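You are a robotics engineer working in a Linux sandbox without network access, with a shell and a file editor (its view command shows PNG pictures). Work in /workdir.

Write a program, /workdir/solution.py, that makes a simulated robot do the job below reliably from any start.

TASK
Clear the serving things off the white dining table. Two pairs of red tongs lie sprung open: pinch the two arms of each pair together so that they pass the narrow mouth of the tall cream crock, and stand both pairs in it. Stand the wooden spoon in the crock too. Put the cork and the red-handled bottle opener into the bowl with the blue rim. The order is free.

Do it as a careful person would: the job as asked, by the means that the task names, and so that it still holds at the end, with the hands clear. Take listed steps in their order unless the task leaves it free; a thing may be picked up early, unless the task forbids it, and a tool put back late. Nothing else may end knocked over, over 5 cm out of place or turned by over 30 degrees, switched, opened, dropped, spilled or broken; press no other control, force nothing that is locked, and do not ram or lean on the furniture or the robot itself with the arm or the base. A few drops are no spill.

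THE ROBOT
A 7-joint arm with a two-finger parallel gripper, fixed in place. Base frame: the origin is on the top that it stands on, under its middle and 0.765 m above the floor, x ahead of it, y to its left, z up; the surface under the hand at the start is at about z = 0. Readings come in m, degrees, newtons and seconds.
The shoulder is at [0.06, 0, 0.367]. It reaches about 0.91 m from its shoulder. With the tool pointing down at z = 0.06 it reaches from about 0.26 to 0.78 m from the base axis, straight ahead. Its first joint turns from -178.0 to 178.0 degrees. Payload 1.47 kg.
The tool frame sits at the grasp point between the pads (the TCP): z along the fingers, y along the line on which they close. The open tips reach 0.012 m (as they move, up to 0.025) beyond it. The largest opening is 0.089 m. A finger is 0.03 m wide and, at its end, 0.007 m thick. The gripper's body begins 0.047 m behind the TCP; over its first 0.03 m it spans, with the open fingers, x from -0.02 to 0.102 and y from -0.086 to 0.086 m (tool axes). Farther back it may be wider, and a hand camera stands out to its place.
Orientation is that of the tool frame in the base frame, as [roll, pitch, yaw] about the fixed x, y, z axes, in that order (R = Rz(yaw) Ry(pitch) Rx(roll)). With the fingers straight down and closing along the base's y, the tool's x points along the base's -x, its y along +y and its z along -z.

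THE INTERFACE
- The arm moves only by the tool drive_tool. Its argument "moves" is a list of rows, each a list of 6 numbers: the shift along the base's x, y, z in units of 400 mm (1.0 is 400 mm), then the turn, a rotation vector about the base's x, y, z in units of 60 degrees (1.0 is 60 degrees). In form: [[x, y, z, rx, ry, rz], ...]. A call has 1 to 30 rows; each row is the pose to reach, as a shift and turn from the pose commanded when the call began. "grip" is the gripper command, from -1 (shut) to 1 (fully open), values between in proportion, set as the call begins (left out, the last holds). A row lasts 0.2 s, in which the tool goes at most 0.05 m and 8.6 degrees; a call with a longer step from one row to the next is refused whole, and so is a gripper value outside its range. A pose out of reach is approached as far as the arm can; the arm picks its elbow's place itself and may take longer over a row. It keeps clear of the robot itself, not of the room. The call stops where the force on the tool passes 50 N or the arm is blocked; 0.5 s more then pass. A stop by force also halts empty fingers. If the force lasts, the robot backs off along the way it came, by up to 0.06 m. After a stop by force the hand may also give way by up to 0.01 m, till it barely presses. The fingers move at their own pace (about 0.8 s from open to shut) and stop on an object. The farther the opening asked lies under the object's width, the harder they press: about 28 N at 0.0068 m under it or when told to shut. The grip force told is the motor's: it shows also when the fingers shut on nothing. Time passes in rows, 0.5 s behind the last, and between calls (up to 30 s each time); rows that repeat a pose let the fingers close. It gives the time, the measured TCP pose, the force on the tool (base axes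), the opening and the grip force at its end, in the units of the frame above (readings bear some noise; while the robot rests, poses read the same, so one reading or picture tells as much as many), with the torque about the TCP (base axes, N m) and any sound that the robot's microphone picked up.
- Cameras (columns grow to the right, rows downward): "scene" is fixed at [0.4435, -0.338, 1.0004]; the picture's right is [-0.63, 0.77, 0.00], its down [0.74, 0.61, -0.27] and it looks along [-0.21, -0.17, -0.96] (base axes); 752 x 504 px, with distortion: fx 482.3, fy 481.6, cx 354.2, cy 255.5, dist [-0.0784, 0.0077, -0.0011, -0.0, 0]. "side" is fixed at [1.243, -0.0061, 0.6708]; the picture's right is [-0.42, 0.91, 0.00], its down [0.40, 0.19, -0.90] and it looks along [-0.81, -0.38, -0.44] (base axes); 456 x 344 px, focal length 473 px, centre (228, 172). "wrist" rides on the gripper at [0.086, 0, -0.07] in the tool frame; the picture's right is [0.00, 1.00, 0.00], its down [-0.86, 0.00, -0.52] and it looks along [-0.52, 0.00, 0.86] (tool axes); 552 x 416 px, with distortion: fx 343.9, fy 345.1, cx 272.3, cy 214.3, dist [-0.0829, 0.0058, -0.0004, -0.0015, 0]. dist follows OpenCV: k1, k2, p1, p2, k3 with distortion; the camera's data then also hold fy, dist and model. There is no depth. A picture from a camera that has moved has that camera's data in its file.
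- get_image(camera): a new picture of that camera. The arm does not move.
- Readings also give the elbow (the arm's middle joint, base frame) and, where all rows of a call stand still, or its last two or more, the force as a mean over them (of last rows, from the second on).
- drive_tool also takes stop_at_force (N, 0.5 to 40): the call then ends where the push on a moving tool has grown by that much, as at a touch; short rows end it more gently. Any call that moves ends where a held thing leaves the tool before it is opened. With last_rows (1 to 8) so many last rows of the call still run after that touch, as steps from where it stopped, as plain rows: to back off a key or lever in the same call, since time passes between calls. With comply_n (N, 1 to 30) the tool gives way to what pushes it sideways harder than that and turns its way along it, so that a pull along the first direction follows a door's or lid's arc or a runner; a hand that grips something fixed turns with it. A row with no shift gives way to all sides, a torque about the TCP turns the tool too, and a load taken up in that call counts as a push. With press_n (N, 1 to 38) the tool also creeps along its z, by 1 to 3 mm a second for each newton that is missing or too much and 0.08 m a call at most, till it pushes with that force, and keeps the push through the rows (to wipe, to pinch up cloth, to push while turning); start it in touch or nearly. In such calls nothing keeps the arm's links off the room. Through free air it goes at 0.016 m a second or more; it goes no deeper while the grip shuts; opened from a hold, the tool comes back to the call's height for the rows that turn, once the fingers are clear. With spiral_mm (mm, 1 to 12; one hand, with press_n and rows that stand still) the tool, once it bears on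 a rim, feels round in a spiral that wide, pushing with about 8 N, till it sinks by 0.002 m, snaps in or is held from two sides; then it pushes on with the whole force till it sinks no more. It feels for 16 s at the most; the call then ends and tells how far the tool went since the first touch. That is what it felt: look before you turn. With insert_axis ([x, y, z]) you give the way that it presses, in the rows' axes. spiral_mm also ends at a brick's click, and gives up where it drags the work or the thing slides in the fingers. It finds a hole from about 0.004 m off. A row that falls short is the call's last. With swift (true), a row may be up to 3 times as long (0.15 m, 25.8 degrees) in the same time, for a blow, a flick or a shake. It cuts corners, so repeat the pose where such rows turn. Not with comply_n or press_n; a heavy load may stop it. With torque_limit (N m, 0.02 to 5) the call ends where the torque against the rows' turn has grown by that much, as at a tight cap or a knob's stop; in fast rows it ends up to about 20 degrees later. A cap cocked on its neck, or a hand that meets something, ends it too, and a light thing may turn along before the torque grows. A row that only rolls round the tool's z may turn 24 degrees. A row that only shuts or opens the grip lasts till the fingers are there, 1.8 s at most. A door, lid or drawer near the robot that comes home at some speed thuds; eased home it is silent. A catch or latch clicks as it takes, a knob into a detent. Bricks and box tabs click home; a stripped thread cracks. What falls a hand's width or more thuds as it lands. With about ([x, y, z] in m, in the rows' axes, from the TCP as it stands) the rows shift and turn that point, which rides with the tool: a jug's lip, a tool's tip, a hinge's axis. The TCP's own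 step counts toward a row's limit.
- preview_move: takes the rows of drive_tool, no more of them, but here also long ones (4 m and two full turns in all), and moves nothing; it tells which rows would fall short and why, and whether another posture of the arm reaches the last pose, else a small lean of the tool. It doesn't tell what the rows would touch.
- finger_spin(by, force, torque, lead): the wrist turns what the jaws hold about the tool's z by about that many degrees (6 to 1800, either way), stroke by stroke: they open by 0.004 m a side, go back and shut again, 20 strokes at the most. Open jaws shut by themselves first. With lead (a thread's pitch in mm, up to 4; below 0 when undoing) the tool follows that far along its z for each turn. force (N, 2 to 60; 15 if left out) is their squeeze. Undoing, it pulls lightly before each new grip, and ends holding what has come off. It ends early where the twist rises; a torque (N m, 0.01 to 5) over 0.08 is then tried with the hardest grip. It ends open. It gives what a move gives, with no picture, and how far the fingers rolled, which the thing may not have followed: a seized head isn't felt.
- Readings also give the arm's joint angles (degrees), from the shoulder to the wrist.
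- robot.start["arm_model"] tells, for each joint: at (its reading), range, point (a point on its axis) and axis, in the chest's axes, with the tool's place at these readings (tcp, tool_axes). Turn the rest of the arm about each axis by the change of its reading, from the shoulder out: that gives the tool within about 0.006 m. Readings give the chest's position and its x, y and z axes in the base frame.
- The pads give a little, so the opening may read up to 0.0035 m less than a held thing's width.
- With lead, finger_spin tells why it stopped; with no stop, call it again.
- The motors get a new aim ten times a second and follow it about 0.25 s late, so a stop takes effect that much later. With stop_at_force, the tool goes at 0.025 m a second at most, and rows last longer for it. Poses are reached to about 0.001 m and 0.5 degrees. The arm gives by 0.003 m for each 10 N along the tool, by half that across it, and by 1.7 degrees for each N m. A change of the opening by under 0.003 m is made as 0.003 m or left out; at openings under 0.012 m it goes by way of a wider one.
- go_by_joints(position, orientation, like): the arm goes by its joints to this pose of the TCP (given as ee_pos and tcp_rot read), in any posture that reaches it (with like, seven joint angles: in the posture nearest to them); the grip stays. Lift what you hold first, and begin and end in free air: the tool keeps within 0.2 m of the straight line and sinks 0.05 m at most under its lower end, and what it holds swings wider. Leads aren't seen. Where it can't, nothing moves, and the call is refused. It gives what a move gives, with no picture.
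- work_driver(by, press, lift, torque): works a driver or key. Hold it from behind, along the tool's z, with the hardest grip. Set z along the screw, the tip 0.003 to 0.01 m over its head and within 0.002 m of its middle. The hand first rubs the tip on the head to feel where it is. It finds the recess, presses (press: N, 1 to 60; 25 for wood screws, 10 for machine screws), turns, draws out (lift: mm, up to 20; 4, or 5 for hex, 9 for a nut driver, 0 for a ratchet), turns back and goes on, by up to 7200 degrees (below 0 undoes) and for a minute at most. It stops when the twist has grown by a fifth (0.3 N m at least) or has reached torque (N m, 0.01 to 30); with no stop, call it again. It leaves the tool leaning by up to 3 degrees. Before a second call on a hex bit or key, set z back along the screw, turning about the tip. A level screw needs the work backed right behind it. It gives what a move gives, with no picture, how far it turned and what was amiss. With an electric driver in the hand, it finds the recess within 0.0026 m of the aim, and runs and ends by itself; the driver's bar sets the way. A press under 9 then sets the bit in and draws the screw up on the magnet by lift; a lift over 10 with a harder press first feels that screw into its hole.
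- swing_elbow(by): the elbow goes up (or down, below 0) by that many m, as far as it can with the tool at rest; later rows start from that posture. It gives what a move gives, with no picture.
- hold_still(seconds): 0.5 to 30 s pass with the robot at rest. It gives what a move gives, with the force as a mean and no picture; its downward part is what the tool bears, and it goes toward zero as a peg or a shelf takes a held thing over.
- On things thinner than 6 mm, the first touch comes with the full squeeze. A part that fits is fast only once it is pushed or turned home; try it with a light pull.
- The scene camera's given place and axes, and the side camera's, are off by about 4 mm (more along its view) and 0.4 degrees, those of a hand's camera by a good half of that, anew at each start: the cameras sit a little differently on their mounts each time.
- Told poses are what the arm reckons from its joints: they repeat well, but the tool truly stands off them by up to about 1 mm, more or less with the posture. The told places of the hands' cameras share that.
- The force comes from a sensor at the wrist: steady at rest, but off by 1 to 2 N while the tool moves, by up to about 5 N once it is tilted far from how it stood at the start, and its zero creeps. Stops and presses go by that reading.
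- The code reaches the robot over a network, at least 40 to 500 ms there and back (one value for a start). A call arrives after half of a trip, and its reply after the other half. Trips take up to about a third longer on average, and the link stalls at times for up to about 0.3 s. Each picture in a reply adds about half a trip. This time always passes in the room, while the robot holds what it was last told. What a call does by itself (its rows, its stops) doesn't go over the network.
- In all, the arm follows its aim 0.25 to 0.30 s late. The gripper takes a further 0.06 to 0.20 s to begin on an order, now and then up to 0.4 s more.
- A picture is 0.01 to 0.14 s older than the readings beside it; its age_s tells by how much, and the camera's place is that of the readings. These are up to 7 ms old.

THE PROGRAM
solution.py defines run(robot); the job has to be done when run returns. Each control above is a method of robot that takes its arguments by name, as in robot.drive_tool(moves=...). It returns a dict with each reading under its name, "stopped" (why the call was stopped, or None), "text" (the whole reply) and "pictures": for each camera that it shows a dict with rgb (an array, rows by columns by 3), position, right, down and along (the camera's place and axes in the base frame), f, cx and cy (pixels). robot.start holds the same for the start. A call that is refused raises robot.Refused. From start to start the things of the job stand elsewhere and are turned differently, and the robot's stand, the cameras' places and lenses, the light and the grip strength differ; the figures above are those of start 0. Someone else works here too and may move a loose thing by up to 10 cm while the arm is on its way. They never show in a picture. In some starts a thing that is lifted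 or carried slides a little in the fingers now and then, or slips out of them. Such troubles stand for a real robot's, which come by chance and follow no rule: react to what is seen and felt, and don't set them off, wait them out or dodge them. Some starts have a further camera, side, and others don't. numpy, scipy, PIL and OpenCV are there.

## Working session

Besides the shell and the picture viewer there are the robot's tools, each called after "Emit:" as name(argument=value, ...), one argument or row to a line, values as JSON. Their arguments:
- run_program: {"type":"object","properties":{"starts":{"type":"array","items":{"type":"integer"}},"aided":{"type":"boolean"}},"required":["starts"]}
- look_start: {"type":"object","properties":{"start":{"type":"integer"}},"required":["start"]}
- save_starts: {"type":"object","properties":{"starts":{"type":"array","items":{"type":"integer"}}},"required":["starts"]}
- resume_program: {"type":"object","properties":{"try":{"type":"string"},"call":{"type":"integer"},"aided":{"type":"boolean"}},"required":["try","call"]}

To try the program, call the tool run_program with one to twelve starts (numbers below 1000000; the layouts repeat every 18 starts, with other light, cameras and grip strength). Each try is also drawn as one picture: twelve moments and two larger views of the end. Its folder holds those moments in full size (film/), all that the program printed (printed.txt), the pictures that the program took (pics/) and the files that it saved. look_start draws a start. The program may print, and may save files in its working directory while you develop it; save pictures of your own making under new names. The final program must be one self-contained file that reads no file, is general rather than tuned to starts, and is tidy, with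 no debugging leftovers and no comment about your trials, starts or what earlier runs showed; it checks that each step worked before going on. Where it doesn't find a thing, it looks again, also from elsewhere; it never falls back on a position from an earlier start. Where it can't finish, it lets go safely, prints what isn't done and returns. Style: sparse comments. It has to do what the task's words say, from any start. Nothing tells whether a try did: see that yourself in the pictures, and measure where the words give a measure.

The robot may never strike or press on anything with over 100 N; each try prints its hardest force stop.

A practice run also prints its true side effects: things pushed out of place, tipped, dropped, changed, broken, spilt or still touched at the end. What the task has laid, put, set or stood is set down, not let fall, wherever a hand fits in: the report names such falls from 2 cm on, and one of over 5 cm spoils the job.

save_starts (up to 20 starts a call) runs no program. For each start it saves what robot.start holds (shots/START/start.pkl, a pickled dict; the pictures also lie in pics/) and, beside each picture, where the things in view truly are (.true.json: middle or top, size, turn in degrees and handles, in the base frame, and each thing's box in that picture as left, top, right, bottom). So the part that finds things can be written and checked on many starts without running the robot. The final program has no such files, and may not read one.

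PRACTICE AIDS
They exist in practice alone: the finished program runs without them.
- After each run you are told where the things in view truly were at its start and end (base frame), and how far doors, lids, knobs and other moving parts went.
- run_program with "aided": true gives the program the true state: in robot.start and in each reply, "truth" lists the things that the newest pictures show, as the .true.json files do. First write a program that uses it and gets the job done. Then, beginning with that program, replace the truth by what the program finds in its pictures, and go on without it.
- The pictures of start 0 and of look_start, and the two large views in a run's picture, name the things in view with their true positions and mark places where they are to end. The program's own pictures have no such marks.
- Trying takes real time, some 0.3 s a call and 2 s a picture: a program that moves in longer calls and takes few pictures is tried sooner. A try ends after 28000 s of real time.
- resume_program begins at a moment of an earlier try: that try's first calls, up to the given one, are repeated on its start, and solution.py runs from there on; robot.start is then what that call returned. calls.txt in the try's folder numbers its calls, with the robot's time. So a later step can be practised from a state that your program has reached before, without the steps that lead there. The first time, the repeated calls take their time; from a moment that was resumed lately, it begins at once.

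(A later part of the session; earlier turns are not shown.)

```bash
cd /workdir && cat src/40_job.py
```

```text
# ---------------------------------------------------------------- the job

ORDER = (OPENER, CORK, SPOON, TONGS)
PARKED = rad([0, -35, 0, 125, 0, 90, 0])
COLUMN = np.array([(0.06, 0, z) for z in (0.13, 0.19, 0.25)])
CLEAR_HEIGHT = 0.56
RIM_OPENING = 0.032
PATIENCE = 9
Held = collections.namedtuple("Held", "kind grip")


def possible(plan, *arguments):
    """The plan's result, or None if there is no way."""
    try:
        return plan(*arguments)
    except NoWay:
        return None


def gripping(opening):
    """The hand's spheres for work close to the table."""
    hand = hand_spheres(opening)
    hand[len(PALM):, 3] -= 0.0015
    return hand


class Job:
    def __init__(self, robot):
        self.robot = robot
        self.arm = Arm(robot.start)
        self.planner = Planner(self.arm)
        self.driver = Driver(robot, self.arm)
        eye = robot.start["pictures"]["wrist"]
        self.mount = inv(self.driver.tool) @ frame(eye["position"], eye["right"], eye["along"])
        self.scene_shift, self.aligned = np.zeros(3), False
        self.drawn = np.zeros(2)
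        self.world = self.scene = self.held = self.as_taken = self.bearing = self.behind_crock = None

    # ------------------------------------------------------------ moving

    def hand(self):
        hand = hand_spheres(self.driver.opening)
        return np.r_[hand, carried(*self.held)] if self.held else hand

    def holding(self):
        return self.held is not None and self.driver.opening > 0.55 * self.held.kind.held_width

    def checked(self, stopped):
        if self.held and not self.holding():
            raise Trouble("it slipped out of the fingers")
        if stopped:
            raise Trouble(f"the arm was stopped ({stopped})")

    def move(self, poses, speed=0.12, guard=None):
        self.checked(self.driver.through(poses, speed, guard))

    def feel(self, poses, speed, force):
        """Moves until something is touched; tells whether it was."""
        touched = self.driver.through(poses, speed, force) is not None
        self.checked(None)
        return touched

    def choose(self, room, ways, hand, accept=None):
        """The best way that the arm can follow, and the posture to begin it in."""
        which, paths, costs = self.planner.postures(room, ways, hand, self.driver.joints)
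        refused = set()
        for k in np.argsort(costs):
            if which[k] not in refused and len(refused) < 10:
                if accept is None or accept(ways.tracks[which[k]]):
                    return ways.tracks[which[k]], paths[k, 0]
                refused.add(which[k])
        raise NoWay("the arm cannot get there")

    def clear(self, room, poses, hand, leeway):
        return self.planner.straight(room, self.driver.joints, poses, hand)[0].min() > -leeway

    def go(self, q):
        room, hand, target = self.world.room(), self.hand(), self.arm.tool_at(q)

        def toll(tools):
            xy = carry(tools @ self.held.grip, self.held.kind.balance * X[None])[:, 0, :2]
            return 4 * ramp(-depth_in(self.world.table, xy), -0.12, 0).mean()

        for _ in range(4):
            gaps, end = self.planner.straight(room, self.driver.joints, [target], hand)
            if self.arm.apart(end, q) < 0.035 and gaps.min() > min(gaps[0], gaps[-1], 0.02) - 0.003:
                return self.move([target], 0.16)
            if self.follow(self.planner.route(room, self.driver.joints, q, hand, toll if self.held else None)):
                return
        raise NoWay("the arm does not keep to its way")

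    def follow(self, waypoints):
        """Joint moves in short legs; tells whether the elbow and wrist kept to them."""
        for a, b in zip(waypoints, waypoints[1:]):
            legs = np.linspace(a, b, int(np.abs((b - a) * JOINT_WEIGHT).max() / rad(30)) + 2)
            for start, end in zip(legs, legs[1:]):
                self.checked(self.driver.swing(start, end))
                if self.arm.apart(self.driver.joints, end) > 0.035:
                    return False
        return True

    def withdraw(self):
        """Backs the hand out into free air."""
        room, tool = self.world.room(), self.driver.tool
        if room.hand_gap(tool, self.hand()) < 0.025:
            goals = [shifted(tool, 0.09 * unit(up * Z - back * tool[:3, 2])) for up, back in ((1, 0), (1, 1), (0, 1))]
            gaps = [self.planner.straight(room, self.driver.joints, [T], self.hand())[0] for T in goals]
            self.driver.through([goals[np.argmax([g.mean() + g.min() for g in gaps])]], 0.025, 10)

    # ------------------------------------------------------------ looking

    def hiders(self, q):
        centres, radii, _ = self.arm.spheres(self.arm.frames(q), hand_spheres(self.driver.opening))
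        return np.r_[COLUMN, centres], np.r_[[0.07] * len(COLUMN), radii]

    def scene_view(self):
        picture = dict(self.robot.get_image(camera="scene")["pictures"]["scene"])
        picture["position"] = picture["position"] + self.scene_shift
        self.scene = View(picture, *self.hiders(self.driver.joints), False)
        return self.scene

    def wrist_view(self):
        fingers = hand_spheres(self.driver.opening)[len(PALM):]
        picture = self.robot.get_image(camera="wrist")["pictures"]["wrist"]
        return View(picture, carry(self.driver.tool, fingers[:, :3]), fingers[:, 3], True)

    def table_points(self):
        xy = self.world.chart.xy[::10, ::10].reshape(-1, 2)
        xy = xy[self.world.on_table(xy)]
        return np.c_[xy, np.zeros(len(xy))]

    def park(self):
        """Folds the arm away where it hides least of the table."""
        now = self.driver.joints
        pixels = self.scene.pixels(self.table_points())
        postures = np.array([PARKED + (a, 0, 0, 0, 0, 0, now[6]) for a in rad(np.arange(-160, 161, 10))])
        postures = postures[self.world.room().arm_gap(self.arm, postures, self.hand()) > 0.02]
        self.go(min(postures, key=lambda q: sample(self.scene.balls(*self.hiders(q)).astype("f"), pixels).mean()
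                    + 0.03 * abs(q[0] - now[0])))

    def peer_at(self, point, distances):
        """A picture of this place from the hand's camera."""
        room, ways = self.world.room(emptied=CROCK_LIP), []
        for a, pitch, distance in itertools.product(rad(np.arange(0, 360, 30)), rad([88, 75, 60]), distances):
            along = np.cos(pitch) * heading(a) - np.sin(pitch) * Z
            if room.gap(point - np.linspace(0.1, distance, 12)[:, None] * along, 0.02 * np.ones(12), 0) > 0:
                eye = frame(point - distance * along, np.cross(along, Z), along)
                ways.append(([eye @ inv(self.mount)], 1 - np.sin(pitch) + distance))
        self.go(self.choose(self.world.room(), gather(ways), self.hand() + (0, 0, 0, 0, 0.03))[1])
        self.driver.grip(OPEN)
        return self.wrist_view()

    def sweep(self, found):
        """Looks over the table on this side of the bouquet, first where the scene camera sees least."""
        world, points = self.world, self.table_points()
        points = points[(points[:, :2] - world.bouquet) @ unit(world.chart.middle - world.bouquet) > -0.03]
        worth = 1.2 - sample(world.open_table(self.scene).seen, self.scene.pixels(points))
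        near = norm(points[:, None] - points, axis=-1) < 0.16
        for _ in range(7):
            best = np.argmax(near @ worth)
            worth[near[best]] = 0
            view = possible(self.peer_at, points[best], (0.42, 0.52))
            if view and found(view):
                return True
        return False

    def peer_at_vessel(self, rim, distances):
        """Looks at the vessel's last place; tells whether it shows there or nearby."""
        known = self.world.vessels.get(rim)
        view = known is not None and possible(self.peer_at, np.r_[known, rim.height], distances)
        return bool(view) and self.world.spot_vessel(view, rim)

    def take_stock(self):
        world = self.world
        self.park()
        for rim in world.survey(self.scene_view()):
            # Things that stand in the crock hide its rim, so the full crock is not sought any further.
            if rim is CROCK_LIP and not any(world.unplaced(kind) or world.lying(kind) for kind in (SPOON, TONGS)):
                continue
            if not self.peer_at_vessel(rim, (0.3, 0.4)):
                self.sweep(lambda view: world.spot_vessel(view, rim, True))
        if not self.aligned:
            self.align_cameras()
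            self.take_stock()

    def align_cameras(self):
        """Shifts the scene camera so that it agrees with the hand's camera about the vessels."""
        shifts, self.aligned = [], True
        for rim, before in list(self.world.vessels.items()):
            if self.peer_at_vessel(rim, (0.26, 0.32, 0.4)):
                shifts.append(self.world.vessels[rim] - before)
        shifts = [shift for shift in shifts if norm(shift) < 0.025]
        if shifts:
            self.scene_shift[:2] = np.mean(shifts, 0)

    def find_vessel(self, view, rim):
        """Finds the vessel anew; tells how far it is from where it was."""
        before = self.world.vessels[rim]
        if not (self.world.spot_vessel(view, rim) or self.world.spot_vessel(self.scene_view(), rim)):
            raise Trouble(f"the {rim.name} is not where it was")
        return norm(self.world.vessels[rim] - before)

    def find_grip(self, view, wide):
        """Finds how the held thing sits in the fingers now."""
        (kind, grip), tool = self.held, self.driver.tool
        at, quality = in_hand(view, kind, tool @ grip, spot(tool, 0.01 * Z), wide)
        if quality > 0.5:
            self.held = Held(kind, inv(tool) @ at)
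        elif not wide:
            self.find_grip(view, True)
        else:
            raise Trouble("it has turned too far in the fingers")

    # ------------------------------------------------------------ taking

    def plan_grip(self, thing, final):
        kind, world = thing.kind, self.world
        room, ways = world.room(thing), grips(thing, final)
        if not len(ways.prices):
            raise NoWay("it cannot be taken as it lies")

        def hand_for(track):
            return gripping(widths(kind, grip_of(thing, track[-1]))[1])

        hand = hand_for(ways.tracks[0])
        if final and kind in FOR_BOWL:
            task, prices = self.bowl_task(kind), {}
            able, _ = self.planner.shortlist(room, ways, hand, len(ways.prices))
            ways = Ways(ways.tracks[able], ways.prices[able])
            for k, track in enumerate(ways.tracks):
                grip = grip_of(thing, track[-1])
                key = (*np.round(9 * grip[:3, 0]), round(100 * inv(grip)[0, 3]))
                if key not in prices:
                    best, price = self.planner.shortlist(*task(grip), 1)
                    prices[key] = min(price[best], default=np.inf)
                ways.prices[k] += prices[key]

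        def accept(track):
            onward = self.plan_bowl if kind in FOR_BOWL else self.plan_crock
            return (room.hand_gap(track, hand_for(track)).min() >= 0
                    and (not final or possible(onward, kind, grip_of(thing, track[-1]))))

        return self.choose(room, ways, hand, accept)

    def refind(self, view, thing):
        world, kind = self.world, thing.kind
        seen, quality, free = settle(world.open_table(view, thing), thing, 0.008)
        if kind is CORK or thing.on_edge or quality * free < kind.sure:
            seen = (world.spot_thing(view, kind, Chart(thing.middle[:2], 0.3, 0.002), thing, quality * free - 0.03)
                    or (seen if quality > 0.8 * kind.sure and free > 0.3 else None))
        if seen is None:
            world.mistakes.append((kind, thing.middle[:2]))
            raise Trouble("it is not where it was seen")
        world.note(seen, thing)
        return seen

    def take(self, thing, final, track, q):
        for _ in range(6):
            if track is None:
                track, q = self.plan_grip(thing, final)
            if q is not None:
                opening = widths(thing.kind, grip_of(thing, track[-1]))[1]
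                self.go(q)
                self.driver.grip(opening)
            above = self.wrist_view()
            before, thing = thing, self.refind(above, thing)
            track, q = followed(track, before, thing), None
            if track is None or not self.clear(self.world.room(thing), track, gripping(opening), 0.002):
                track = None
                continue
            self.move(track[:-1], 0.05)
            self.move(track[-1:], 0.025, 6)
            if between_pads(above, self.world.open_table(self.wrist_view(), thing), thing, spot(track[-1], 0.01 * Z)):
                return self.lift(thing, track[0])
            self.move(track[:1], 0.06)
        raise Trouble("it does not stay where it was seen")

    def lift(self, thing, above):
        kind, grip = thing.kind, grip_of(thing, self.driver.tool)
        width, opening = widths(kind, grip)
        self.driver.grip(0)
        if not 0.6 * kind.held_width < self.driver.opening < 1.3 * width:
            self.driver.grip(opening)
            raise Trouble("the fingers did not close on it")
        self.held = Held(kind, grip)
        self.as_taken = Thing(kind, shifted(self.held_at(), -thing.middle * (1, 1, 0))), grip
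        self.world.taken_up(thing)
        self.move([above], 0.06)

    # ------------------------------------------------------------ setting down

    def release(self, opening):
        self.driver.grip(opening)
        self.held = None

    def set_down(self, tool, beyond):
        """Lowers the held thing to this pose of the tool or a little beyond; tells how far short it came to rest."""
        if not self.feel([raised(tool, 0.012)], 0.025, 3.5):
            self.feel([raised(tool, -beyond)], 0.008, 2.5)
        return self.driver.tool[2, 3] - tool[2, 3]

    def bowl_task(self, kind):
        """A function that gives the room, the ways into the bowl and the hand for a grip."""
        world = self.world
        if BOWL_LIP not in world.vessels:
            raise NoWay("the bowl was not found")
        room, hand = world.room(emptied=BOWL_LIP), gripping(kind.held_width + BOWL_RELEASE)
        taken = np.vstack([np.zeros((0, 3)), *world.laid.values(), *world.bumps])
        return lambda grip: (room, into_bowl(kind, grip, world.bowl, taken), hand)

    def plan_bowl(self, kind, grip):
        return self.choose(*self.bowl_task(kind)(grip))

    def lay_in_bowl(self):
        kind, world = self.held.kind, self.world
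        for leeway in (0.012, 0.012, 0.012, 0.018, 0.028):
            track, q = self.plan_bowl(*self.held)
            self.go(q)
            planned = world.bowl
            moved = self.find_vessel(self.wrist_view(), BOWL_LIP)
            track = shifted(track, np.r_[world.bowl - planned, 0])
            hand = gripping(kind.held_width + BOWL_RELEASE)
            if moved > 0.02 or not self.clear(world.room(emptied=BOWL_LIP), track, hand, 0.004):
< truncated lines 326-328 >
..., 0.003) > leeway:
                cloud = carry(self.held_at(), kind.cloud)
                world.bumps.append(cloud[cloud[:, 2] < cloud[:, 2].min() + 0.005].mean(0) - (*world.bowl, 0))
            elif self.over_bowl():
                break
            self.move(track[:1], 0.06)
        else:
            raise Trouble("it could not be lowered into the bowl")
        self.release(self.driver.opening + BOWL_RELEASE)
        self.move(track[:1], 0.05)
        if not world.spot_in_bowl(self.wrist_view(), kind):
            raise Trouble("it does not show in the bowl")

    def over_bowl(self):
        """Whether the bowl is still under the hand, as far as the hand's camera can tell from here."""
        view = self.wrist_view()
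        xy, score, visible = find_rim(view, BOWL_LIP, self.world.bowl, 0.02)
        if score < 0.3 and (view.place[2] < BOWL_RIM + 0.04 or visible < 0.2):
            return view.mean("blue", view.silhouette([BOWL + (*self.world.bowl, 0)], np.eye(4))) > 0.02
        return score > 0.3 and norm(xy - self.world.bowl) < 0.012

    def slot(self, kind):
        return SPOON_SLOT if kind is SPOON else TONGS_SLOTS[TONGS in self.world.stood]

    def plan_crock(self, kind, grip):
        world = self.world
        if CROCK_LIP not in world.vessels:
            raise NoWay("the crock was not found")
        room = world.room(emptied=CROCK_LIP)
        outward = np.arctan2(*(world.crock - self.arm.shoulder[:2])[::-1])
        bearings = [(outward + rad(a), abs(a + 15) / 40) for a in range(-60, 61, 15)]
        if world.stood:
            bearings = [(self.bearing + rad(a), abs(a) / 5) for a in (0, -12, 12, -25, 25)]
        return self.choose(room, into_crock(kind, grip, world.crock, bearings, self.slot(kind)), hand_spheres(0.036),
                           lambda track: room.hand_gap(track[:3], carried(kind, grip)).min() > 0)

    def stand_in_crock(self):
        self.find_grip(self.wrist_view(), True)
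        for dodge in DODGES:
            # How deep the thing sits in the fingers is known only roughly; the way down is felt.
            kind, grip = self.held
            track, q = possible(self.plan_crock, kind, grip) or self.plan_crock(kind, grip @ pose(0.014 * X))
            bearing = np.arctan2(*(track[3] - track[2])[1::-1, 3])
            self.go(q)
            view = self.wrist_view()
            self.find_grip(view, True)
            if self.find_vessel(view, CROCK_LIP) < 0.025 and self.insert(bearing, dodge):
                break
        else:
            raise Trouble("it could not be lowered into the crock")
        self.release(self.driver.opening + 0.018)
        self.move([self.driver.tool @ pose(-0.1 * Z)], 0.05)

    def held_at(self):
        return self.driver.tool @ self.held.grip

    def clearance(self):
        """How high the held thing's tip is over the crock's floor."""
        return spot(self.held_at(), self.held.kind.tip * X)[2] - CROCK_FLOOR

    def insert(self, bearing, dodge):
        """Lowers the held thing to the crock's floor; where that fails, it is drawn out again."""
        kind, world = self.held.kind, self.world
        slot = self.slot(kind)
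        entry = standing(kind, world.crock, bearing, np.add(slot.entry, dodge))

        def tool(at, length):
            return drawn_out(at, length) @ inv(self.held.grip)

        def reaches_floor():
            self.feel([tool(entry, HOVER), tool(entry, 0.035)], 0.025, 4.5)
            for line in slot.leans if self.clearance() < 0.05 else ():
                self.feel([tool(standing(kind, world.crock, bearing, line), 0.035)], 0.02, 5)
                self.feel([tool(self.held_at(), -0.018 - self.clearance())], 0.012, 3)
                if self.clearance() < 0.011:
                    break
            return self.clearance() < 0.025 and inside_crock(self.wrist_view(), kind, world.crock, self.held_at())

        behind = -0.07 * heading(bearing)
        self.move([shifted(tool(entry, HOVER), behind)], 0.1)
        if not self.feel([tool(entry, HOVER)], 0.025, 4):
            self.find_grip(self.wrist_view(), False)
            self.bearing = self.bearing if world.stood else bearing
            world.stood.append(kind)
            if reaches_floor():
                return True
            self.move([tool(entry, max(self.clearance(), 0.04)), tool(entry, HOVER)], 0.05)
            world.stood.pop()
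        self.move([shifted(tool(entry, HOVER), behind)], 0.06)
        return False

    def lay_on_table(self):
        """Lays the held thing on a free place, turned so that it can be taken well.

        If it has sagged in the fingers, the table levels it; tongs taken on edge are tilted to sink flat."""
        (thing, grip), world, room = self.as_taken, self.world, self.world.room()
        kind, opening = thing.kind, widths(thing.kind, grip)[1]
        sag = max(-spot(thing.at @ inv(grip) @ self.held.grip, kind.tip * X)[2], 0)
        tilts = [about(0.012 * Z, rad(a) * unit(thing.at[:3, 0] * (1, 1, 0))) for a in (45, -45)]
        points = self.table_points()
        points = points[world.on_table(points[:, :2], 0.07) & (np.abs(norm(points, axis=1) - 0.55) < 0.2)][::2]
        ways = []
        for point, turn, tilt in itertools.product(points, rad(np.arange(-180, 180, 20)),
                                                   tilts if thing.on_edge else [np.eye(4)]):
            motion = pose(point, turn * Z) @ tilt
            at = motion @ thing.at
            spheres = carry(at, kind.spheres[:, :3])
            spare = min(room.tree.query(spheres)[0].min(), room.distance(spheres).min(), 0.09)
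            if spare > 0.045 and world.on_table(spheres[:, :2], 0.035).all():
                wrist = point if kind in FOR_BOWL else spot(at, -0.08 * X)
                price = 6 * max(abs(norm(wrist[:2]) - 0.48) - 0.08, 0) - 12 * spare
                price += 0.15 * abs(turn) + norm(point - self.driver.tool[:3, 3])
                ways += [(track_to(raised(at, gap) @ inv(grip), (0.08 + sag) * motion[:3, 2]), price + 30 * gap)
                         for gap in (0.002, 0.012)]
        ways = gather(ways)

        def retakable(track):
            at = track[-1] @ grip
            return possible(self.plan_grip, Thing(kind, frame(at[:3, 3], at[:3, 0], Z) if thing.on_edge else at), True)

        try:
            track, q = self.choose(room, ways, gripping(opening), retakable)
        except NoWay:
            track, q = self.choose(room, ways, gripping(opening))
        self.go(q)
        self.set_down(track[-1], 0.015)
        self.release(opening)
        self.move(track[:1], 0.05)

    # ------------------------------------------------------------ making room

    def slides(self, crock, shift):
        """Whether the crock's way over the table is free."""
        room, foot = self.world.room(CROCK_LIP), CROCK[CROCK[:, 2] < 0.07]
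        way = np.concatenate([foot + (*xy, 0) for xy in np.linspace(crock, crock + shift, 6)[1:]])
        return (min(room.tree.query(way)[0].min(), room.distance(way).min()) > 0.008
                and self.world.on_table(crock + shift, 0.08))

    def plan_draw(self, crock, shift):
        tracks, prices = on_rim(crock, unit(np.r_[shift, 0]))
        tracks = np.concatenate([tracks, shifted(tracks, np.r_[shift, 0])[:, ::-1]], 1)
        return self.choose(self.world.room(CROCK_LIP), Ways(tracks, prices), hand_spheres(RIM_OPENING))

    def way_aside(self, thing):
        """Where to draw the empty crock so that the hand gets at a thing behind it, or None."""
        world, options = self.world, []
        if world.stood or CROCK_LIP not in world.vessels:
            return None
        crock, ways = world.crock, grips(thing, False)
        for a, length in itertools.product(rad(np.arange(0, 360, 15)), (0.04, 0.06, 0.08, 0.1)):
            shift = length * heading(a)[:2]
            if self.slides(crock, shift):
                with world.crock_at(crock + shift):
                    best, prices = self.planner.shortlist(world.room(thing), ways, gripping(thing.kind.span), 12)
                options += [(prices[best].mean() - 0.1 * len(best) + 5 * length, *shift)] if len(best) else []
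        for _, *shift in sorted(options)[:12]:
            shift = np.array(shift)
            with world.crock_at(crock + shift):
                helps = possible(self.plan_grip, thing, False)
            if helps and possible(self.plan_draw, crock, shift) and possible(self.plan_draw, crock + shift, -shift):
                return shift
        return None

    def make_room(self, thing):
        """Draws the crock away from the thing, or else lays a close neighbour elsewhere."""
        shift = self.way_aside(thing)
        if shift is not None:
            self.behind_crock = thing.kind
            return self.draw_crock(shift)
        for other in self.world.loose:
            close = other is not thing and cKDTree(thing.cloud).query(other.cloud)[0].min() < 0.03
            plan = close and possible(self.plan_grip, other, False)
            if plan:
                self.take(other, False, *plan)
                return self.lay_on_table()
        raise NoWay("the hand cannot get at it")

    def draw_crock(self, shift):
        world, driver = self.world, self.driver
        planned = world.crock
        track, q = self.plan_draw(planned, shift)
        self.go(q)
        driver.grip(RIM_OPENING)
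        if self.find_vessel(self.wrist_view(), CROCK_LIP) > 0.015:
            raise Trouble("the crock is not where it was")
        track = shifted(track, np.r_[world.crock - planned, 0])
        self.move(track[:1], 0.05)
        self.move(track[1:3], 0.025, 4)
        driver.grip(0)
        pinched = 0.005 < driver.opening < 0.016
        if pinched:
            self.feel([raised(T, 0.003) for T in track[2:4]], 0.025, 20)
            self.move([raised(driver.tool, -0.003)], 0.02)
            gone = (driver.tool - track[2])[:2, 3]
            world.vessels[CROCK_LIP], self.drawn = world.crock + gone, self.drawn + gone
        driver.grip(RIM_OPENING)
        self.move([raised(driver.tool, 0.06)], 0.05)
        if not pinched:
            raise Trouble("the fingers did not close on the crock's wall")

    def put_crock_back(self):
        ways = [share * spot(pose(turn=rad(a) * Z), np.r_[-self.drawn, 0])[:2]
                for share, a in itertools.product((1, 0.8, 0.6), (0, 12, -12))]
        for shift in ways:
            if self.slides(self.world.crock, shift) and possible(self.plan_draw, self.world.crock, shift):
                return self.draw_crock(shift)
        raise NoWay("there is no way to put it back")

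    # ------------------------------------------------------------ the whole

    def look_for(self, kind):
        """Looks for a thing that the scene camera does not show on the table."""
        world = self.world

        def spotted(view):
            thing = world.spot_thing(view, kind, world.chart)
            if thing:
                world.note(thing)
            return thing is not None

        if kind in FOR_BOWL and BOWL_LIP in world.vessels:
            if world.spot_in_bowl(self.peer_at(np.r_[world.bowl, 0.03], (0.3, 0.4)), kind):
                return
        world.mistakes = [mistake for mistake in world.mistakes if mistake[0] is not kind]
        if not self.sweep(spotted):
            raise NoWay("it was not found")

    def plan_any(self, things):
        """One of the things, whether it can go straight to its place, and how to take it."""
        kind = things[0].kind
        finals = (False,) if kind is self.behind_crock and kind not in FOR_BOWL else (True, False)
        for final, thing in itertools.product(finals, things):
            plan = possible(self.plan_grip, thing, final)
            if plan:
                return thing, final, *plan
        return None

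    def clear_away(self, kind, turn):
        world = self.world
        if not world.lying(kind):
            self.look_for(kind)
        things = world.lying(kind)[::(-1) ** turn]
        if not things:
            return
        plan = self.plan_any(things) if world.unplaced(kind) else None
        if plan is None:
            thing = self.refind(self.peer_at(things[0].middle, (0.3, 0.4, 0.5)), things[0])
            plan = self.plan_any([thing])
            if plan is None:
                return self.make_room(thing)
        self.take(*plan)
        self.behind_crock = None
        if not plan[1]:
            self.lay_on_table()
        elif kind in FOR_BOWL:
            self.lay_in_bowl()
        else:
            self.stand_in_crock()

    def recover(self):
        """Ends with an empty hand in free air."""
        for tries_left in (3, 2, 1, 0):
            self.held = self.held if self.holding() else None
            self.withdraw()
            if not self.held:
                return
            if tries_left:
                with contextlib.suppress(Trouble, self.robot.Refused):
                    self.lay_on_table()
        self.driver.through([raised(self.driver.tool, -0.6)], 0.025, 3)
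        self.release(self.driver.opening + 0.02)
        self.withdraw()

    def undone(self):
        world = self.world
        kinds = [kind for kind in ORDER if not world or world.unplaced(kind) or world.lying(kind)]
        return kinds + [CROCK_LIP] * bool(norm(self.drawn) > 0.025)

    def next_due(self, setbacks):
        due = [item for item in self.undone() if setbacks[item] < PATIENCE]
        # The spoon's bowl does not pass tongs that stand in the crock.
        due = [item for item in due if item is not TONGS or SPOON not in due]
        item = min(due, key=lambda item: setbacks[item] // 4, default=None)
        return CROCK_LIP if CROCK_LIP in due and item is not self.behind_crock else item

    def run(self):
        self.move([raised(self.driver.tool, CLEAR_HEIGHT - self.driver.tool[2, 3])])
        self.world = World(self.scene_view())
        setbacks = collections.Counter()
        for _ in range(40):
            item = None
            try:
                self.take_stock()
                item = self.next_due(setbacks)
                if item is None:
                    return
                if item is CROCK_LIP:
                    self.put_crock_back()
                else:
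                    self.clear_away(item, setbacks[item])
            except (Trouble, self.robot.Refused) as trouble:
                print(f"{item.name if item else 'looking round'}: {trouble}")
                setbacks[item] += 2 if isinstance(trouble, NoWay) else 1
                self.world.upset.add(item)
                self.recover()


def run(robot):
    job = Job(robot)
    try:
        job.run()
    except (Trouble, robot.Refused) as trouble:
        print(f"Stopped: {trouble}")
    left = ["putting the crock back" if item is CROCK_LIP else item.name for item in job.undone()]
    print("Not done: " + ", ".join(left) if left else "All done.")
```

```bash
cd /workdir && cat src/35_plan.py src/38_world.py; sed -n 318,335p src/40_job.py
```

```text
# ---------------------------------------------------------------- ways to take and to set down

Slot = collections.namedtuple("Slot", "entry leans")
# Lines in the crock, by their offsets at the floor and at the rim: ahead of the hand and to its left.
# Each thing enters behind the last and is leant forward to keep the mouth free; the second tongs lean
# back and aside, so that the two hinges pass each other.
SPOON_SLOT = Slot(((0.008, 0), (0.002, 0)), [((0.008, 0), (0.017, 0.021))])
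TONGS_SLOTS = (Slot(((-0.026, -0.004), (-0.013, -0.003)), [((-0.02, -0.003), (0.018, -0.006))]),
               Slot(((-0.026, 0), (-0.015, 0)), [((-0.013, -0.003), (-0.024, 0.012)), ((-0.025, 0), (-0.022, -0.014)),
                                                 ((-0.022, 0), (-0.024, 0.01))]))
DODGES = ((0, 0), (0.006, 0), (-0.005, 0), (0.002, -0.007))
HOVER = 0.23
BOWL_RELEASE = 0.01


def about(point, turn):
    return pose(point) @ pose(turn=turn) @ pose(-np.asarray(point))


def shifted(T, shift):
    return pose(shift) @ T


def track_to(T, back):
    return np.stack([shifted(T, back), shifted(T, back / 2), T], -3)


def carried(kind, grip):
    return np.c_[carry(grip, kind.spheres[:, :3]), kind.spheres[:, 3:]]


def cork_grips(thing, bearings, heights, lowest):
    """Tool poses, with prices, that come to the cork from these directions."""
    choices = itertools.product(bearings, (90, 75, 60, 48, 38, 29), (1, -1), heights)
    return [(tool_on(thing.middle + up * Z, heading(a), rad(pitch), flip, lowest + up), abs(pitch - 70) / 100 + 8 * up)
            for a, pitch, flip, up in choices]


def lying_grips(thing, final):
    """Tool poses, with prices, across a lying thing; one for the crock is taken slantwise at its back end."""
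    kind, along, lift = thing.kind, unit(thing.at[:3, 0] * (1, 1, 0)), 0
    pitches, flips, ideal = (35, 45, 60, 75, 90, 105, 120, 135, 145), (1, -1), (kind.balance, 90, 100)
    rolls = (0, -10, 10, -18, 18) if final else (0, -15, 15, -28, 28)
    if kind is CORK:
        stations = (0,)
    elif kind is OPENER:
        stations, ideal = (0.025, 0.04, 0.055, 0.07) + (0.01,) * (not final), (0.045, 90, 100)
    elif thing.on_edge:
        stations, rolls, lift = () if final else (0.03, 0.06, 0.09, 0.115, 0.15), (0, -15, 15), 0.009
    elif final:
        stations, rolls = (0.08, 0.07, 0.06) if kind is SPOON else (0.03,), (0,)
        pitches, flips, ideal = (54, 59, 64, 68), (-1,), (stations[0], 68 if kind is SPOON else 63, 12)
    else:
        stations = (0.03, 0.06, 0.09, 0.115, 0.145, 0.17) + (0.195,) * (kind is SPOON)
    tools = []
    for station, pitch, roll, flip in itertools.product(stations, pitches, rolls, flips):
        point = spot(thing.at, station * X) + lift * Z
        lowest = 0.001 + lift + (kind.span / 2 + 0.005) * abs(np.sin(rad(roll)))
        tools.append((about(point, rad(roll) * along) @ tool_on(point, along, rad(pitch), flip, lowest),
                      6 * abs(station - ideal[0]) + abs(pitch - ideal[1]) / ideal[2] + abs(roll) / 40))
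    return tools


def grips(thing, final):
    """Ways to take the thing. Those that are not final only serve to lay it elsewhere; a cork is taken by its ends."""
    x, y, z = thing.at[:3, 0]
    if abs(z) > 0.7:
        tools = cork_grips(thing, rad(np.arange(0, 360, 10)), (0, 0.015), 0.009)
    elif thing.kind is CORK and not final:
        tools = cork_grips(thing, np.arctan2(y, x) + rad(np.r_[30:151:10, 210:331:10]), (0,), 0.002)
    else:
        tools = lying_grips(thing, final)
    return gather([(track_to(T, 0.07 * unit(Z - slant * T[:3, 2])), price + 0.05 * slant)
                   for T, price in tools for slant in (0, 3)])


def grip_of(thing, tool):
    """The thing's pose in the tool once the pads have centred it; a cork's y axis is laid along the tool's."""
    grip = inv(tool) @ thing.at
    place, along = grip[:3, 3] * (1, 0, 1), grip[:3, 0] * (1, 0, 1)
    if thing.kind is CORK and norm(along) < 0.9:
        return frame(place, Y, X)
    return frame(place, along, np.cross(along, Y) if thing.kind is CORK else grip[:3, 2])


def widths(kind, grip):
    """The thing's width in this grip, and an opening wide enough to come down around it."""
    if kind is CORK and abs(grip[1, 0]) > 0.7:
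        return 0.044, 0.066
    if kind is TONGS and abs(grip[1, 2]) > 0.7:
        return 0.018, 0.038
    return kind.held_width, kind.span + (kind is TONGS) * max(inv(grip)[0, 3] - 0.03, 0) * 2 * TONGS_OPEN


def followed(track, before, now):
    """The track moved along with its thing, or None if the thing lies much otherwise than before."""
    a, b = before.at[:3, 0], now.at[:3, 0]
    if a @ b < np.cos(rad(8)) or norm(now.middle - before.middle) > 0.025:
        return None
    return shifted(about(before.middle, np.cross(a, b)[2] * Z), (now.middle - before.middle) * (1, 1, 0)) @ track


@functools.cache
def bowl_poses(kind):
    """Poses in which the thing touches the inside of a bowl at the origin, priced by how far it would settle.

    The opener is longer than the bowl is wide, so it goes in slantwise with one end on the bottom."""
    if kind is CORK:
        places = [(0, 0), *circle(0.02, 0, 8)[:, :2], *circle(0.03, 0, 12)[:, :2], *circle(0.037, 0, 12)[:, :2]]
        choices = itertools.product(range(-180, 180, 15), (0,), places)
    else:
        choices = [(side * slope, roll, (-side * out, 0)) for side, slope, roll, out in itertools.product(
            (1, -1), (27, 33, 39, 46), (0, -20, 20, -35, 35), (0.018, 0.027, 0.036))]
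    poses, prices = [], []
    for slope, roll, place in choices:
        T = pose((*place, 0), rad(slope) * Y) @ pose(turn=rad(roll) * X) @ pose(-(kind.back + kind.tip) / 2 * X)
        cloud = carry(T, kind.cloud)
        radius = norm(cloud[:, :2], axis=1)
        T = raised(T, (np.where(radius < 0.069, np.interp(radius, *BOWL_INSIDE.T), 0) - cloud[:, 2]).max())
        for a, drop in itertools.product(rad(np.arange(0, 360, 15)), (0.002, 0.007, 0.012)):
            poses.append(pose(drop * Z, a * Z) @ T)
            prices.append(50 * (spot(T, kind.balance * X)[2] + drop) + abs(roll) / 100)
    return np.array(poses), np.array(prices) - min(prices)


def into_bowl(kind, grip, bowl, taken):
    """Ways to lay the held thing in the bowl, clear of the points in it that are taken."""
    poses, prices = bowl_poses(kind)
    useful = (poses[:, 2, :3] @ grip[2, :3] < -0.45) & (prices < 1.6)
    poses, prices = poses[useful], prices[useful]
    tools = poses @ inv(grip)
    if len(taken):
        tips = hand_spheres(kind.held_width + BOWL_RELEASE)[len(PALM):]
        spheres = np.r_[carried(kind, grip), tips[tips[:, 3] < 0.005]]
        near = cKDTree(taken[:, :2]).query(carry(tools, spheres[:, :3])[..., :2], distance_upper_bound=0.03)[0]
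        prices = prices + 90 * np.maximum(spheres[:, 3] + 0.004 - near, 0).max(1)
    return Ways(track_to(shifted(tools, np.r_[bowl, 0]), 0.09 * Z), prices + 0.4 * np.maximum(-tools[:, 2, 0], 0))


def standing(kind, crock, bearing, line):
    """The thing's pose on this line in the crock, with its tip on the floor."""
    floor = pose((*crock, 0), bearing * Z)
    low, high = spot(floor, (*line[0], CROCK_FLOOR)), spot(floor, (*line[1], CROCK_RIM))
    return frame(low, low - high, -heading(bearing)) @ pose(-kind.tip * X)


def drawn_out(T, length):
    return T @ pose(-length * X)


def into_crock(kind, grip, crock, bearings, slot):
    """Ways into the crock and away. They begin beside it, where the hand's camera sees the rim."""
    pairs = []
    for bearing, price in bearings:
        entry = standing(kind, crock, bearing, slot.entry)
        down = [drawn_out(entry, length) @ inv(grip) for length in (HOVER, 0.15, 0.075, 0)]
        leant = standing(kind, crock, bearing, slot.leans[0]) @ inv(grip)
        ahead, left = heading(bearing), heading(bearing + np.pi / 2)
        for side, back in itertools.product((0.125, -0.125), (0.11, 0.07)):
            beside = [shifted(down[0], shift) for shift in np.linspace(side * left - back * ahead, -0.07 * ahead, 3)]
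            pairs.append(([*beside, *down, leant, leant @ pose(-0.09 * Z)], price + 4 * (0.11 - back)))
    return gather(pairs)


def on_rim(crock, direction):
    """Ways to pinch the crock's wall on the side to which it is to be drawn; so it slides without tipping."""
    point, tangent = np.r_[crock, CROCK_RIM - 0.007] + 0.041 * direction, np.cross(Z, direction)
    return gather([(track_to(tool_on(point, tangent, rad(90 + lean), flip, CROCK_RIM - 0.02), 0.06 * Z),
                    abs(lean) / 100) for lean in (0, -10, 10, -20, 20, -30, 30) for flip in (1, -1)])


# ---------------------------------------------------------------- what is where

KINDS = (TONGS, SPOON, OPENER, CORK)
FOR_BOWL = (OPENER, CORK)
CONTENTS = revolve([(0.045, CROCK_RIM), (0.075, 0.31), (0, 0.31)], 0.012)
REACH = 0.95


class World:
    def __init__(self, view):
        self.chart = Chart(view.place[:2] - view.axes[2, :2] * view.place[2] / view.axes[2, 2], 0.75, 0.003)
        self.table = find_table(view, self.chart)
        self.bouquet = find_bouquet(view, self.chart)[0]
        self.vessels = {}
        self.loose, self.stood, self.laid = [], [], {}
        self.clutter = np.zeros((0, 3))
        self.mistakes, self.bumps, self.upset = [], [], set()

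    @property
    def crock(self):
        return self.vessels[CROCK_LIP]

    @property
    def bowl(self):
        return self.vessels[BOWL_LIP]

    def lying(self, kind):
        return [thing for thing in self.loose if thing.kind is kind]

    def unplaced(self, kind):
        return kind.count - self.stood.count(kind) - (kind in self.laid)

    def taken_up(self, thing):
        """Notes that the thing is off the table; so it was in no vessel, whatever had been believed."""
        kind = thing.kind
        if not self.unplaced(kind):
            self.laid.pop(kind) if kind in FOR_BOWL else self.stood.remove(kind)
        self.loose.remove(thing)

    @contextlib.contextmanager
    def crock_at(self, xy):
        real, self.vessels[CROCK_LIP] = self.crock, xy
        yield
        self.vessels[CROCK_LIP] = real

    def vessel_clouds(self, emptied=None, without=None):
        contents = {CROCK_LIP: [CONTENTS] * bool(self.stood), BOWL_LIP: list(self.laid.values())}
        return [np.vstack([wall] + contents[rim] * (rim is not emptied)) + (*self.vessels[rim], 0)
                for rim, wall in ((CROCK_LIP, CROCK), (BOWL_LIP, BOWL)) if rim in self.vessels and rim is not without]

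    def room(self, without=None, emptied=None):
        """The obstacles, but for one thing or vessel, or for what is in one vessel."""
        things = [thing.cloud for thing in self.loose if thing is not without]
        return Room(self.bouquet, self.vessel_clouds(emptied, without) + things + [self.clutter])

    def on_table(self, xy, margin=0.0):
        return ((depth_in(self.table, xy) > margin) & (norm(xy, axis=-1) < REACH)
                & (norm(xy - self.bouquet, axis=-1) > VASE_RADIUS + margin)
                & (norm(np.maximum(np.maximum(STAND[0, :2] - xy, xy - STAND[1, :2]), 0), axis=-1) > max(margin, 0)))

    def past_fixtures(self, view):
        flowers = view.balls(np.array([(*self.bouquet, z) for z in (0.04, 0.11, 0.18, 0.32)]), (0.045,) * 3 + (0.11,))
        return view.without(flowers | view.silhouette([np.array(list(itertools.product(*STAND.T)))], np.eye(4)))

    def open_table(self, view, skip=None):
        """The view without all that is known to stand in it."""
        view = self.past_fixtures(view).without(view.silhouette(self.vessel_clouds(), np.eye(4)))
        for thing in self.loose:
            view = view if thing is skip else view.without(thing.mask(view))
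        return view

    def spot_vessel(self, view, rim, anywhere=False):
        """Notes where the view shows the vessel, near its last place if it is still there; tells whether it does."""
        view = self.past_fixtures(view)
        known = self.vessels.get(rim)
        areas = [(self.chart.middle, 0.6)] if anywhere or known is None else [(known, 0.02), (known, 0.16)]
        fits = [find_rim(view, rim, *area, lambda xy: self.on_table(xy, 0.04)) for area in areas]
        xy, score, _ = max(zip(fits, (0.05, 0)), key=lambda pair: pair[0][1] + pair[1])[0]
        if score > rim.sure:
            self.vessels[rim] = xy
        return score > rim.sure

    def spot_thing(self, view, kind, chart, skip=None, to_beat=0):
        def allowed(xy):
            fresh = [norm(xy - place, axis=-1) > 0.025 for mistaken, place in self.mistakes if mistaken is kind]
            return np.all([self.on_table(xy, 0.003 if kind is CORK else -0.015), *fresh], 0)

        # A kind is expected in its usual rest until a step with it has gone wrong.
        view, doubt = self.open_table(view, skip), -0.02 if kind in self.upset else 0.06
        rests = kind.rests if kind in self.upset or kind is CORK else kind.rests[:1]
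        finds = [(thing, quality - doubt * rank) for rank, rest in enumerate(rests)
                 for thing, quality in search(view, kind, rest, chart, allowed)]
        return max([(None, max(kind.sure, to_beat)), *finds], key=lambda find: find[1])[0]

    def note(self, thing, former=None):
        self.loose = [other for other in self.loose if other is not former] + [thing]
        if former is None:
            self.clutter = self.clutter[cKDTree(thing.cloud[:, :2]).query(self.clutter[:, :2])[0] > 0.025]

    def spot_in_bowl(self, view, kind):
        """Notes where the thing's colour shows in the bowl; tells whether it does."""
        chart = Chart(self.bowl, 0.06, 0.002)
        pixels = chart.pixels(view, 0.03)
        inside = sample(view.balls([np.r_[self.bowl, 0.05]], [0.062]) * view.seen, pixels)
        colour = np.uint8(sample(view.layers[kind.shape.colour], pixels) * inside > 0.6)
        xy = chart.xy[cv2.morphologyEx(colour, cv2.MORPH_OPEN, disc(2)) > 0]
        if len(xy) > 25:
            points = np.c_[xy, np.full(len(xy), 0.03)][::4]
            points = carry(leaning_opener(view, self.bowl), kind.cloud) if kind is OPENER else points
            self.laid[kind] = points - (*self.bowl, 0)
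        return len(xy) > 25

    def survey(self, view):
        """Takes stock from a view of the whole table; tells which vessels it does not show."""
        self.table = cv2.convexHull(np.r_[self.table, find_table(view, self.chart)])[:, 0]
        bouquet, visible = find_bouquet(view, self.chart)
        if visible > 0.6:
            self.bouquet = bouquet
        lost = [rim for rim in (CROCK_LIP, BOWL_LIP) if not self.spot_vessel(view, rim)]
        self.loose = []
        for kind in KINDS:
            if kind in FOR_BOWL and BOWL_LIP not in lost and self.spot_in_bowl(view, kind):
                continue
            for _ in range(kind.count):
                thing = self.spot_thing(view, kind, self.chart)
                if thing is None:
                    break
                self.loose.append(thing)
        self.clutter = find_clutter(self.open_table(view), self.chart, self.table)
        return lost
        for leeway in (0.012, 0.012, 0.012, 0.018, 0.028):
            track, q = self.plan_bowl(*self.held)
            self.go(q)
            planned = world.bowl
            moved = self.find_vessel(self.wrist_view(), BOWL_LIP)
            track = shifted(track, np.r_[world.bowl - planned, 0])
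            hand = gripping(kind.held_width + BOWL_RELEASE)
            if moved > 0.02 or not self.clear(world.room(emptied=BOWL_LIP), track, hand, 0.004):
                continue
            self.move(track[:1], 0.06)
            if self.set_down(track[-1], 0.003) > leeway:
                cloud = carry(self.held_at(), kind.cloud)
                world.bumps.append(cloud[cloud[:, 2] < cloud[:, 2].min() + 0.005].mean(0) - (*world.bowl, 0))
            elif self.over_bowl():
                break
            self.move(track[:1], 0.06)
        else:
            raise Trouble("it could not be lowered into the bowl")
```

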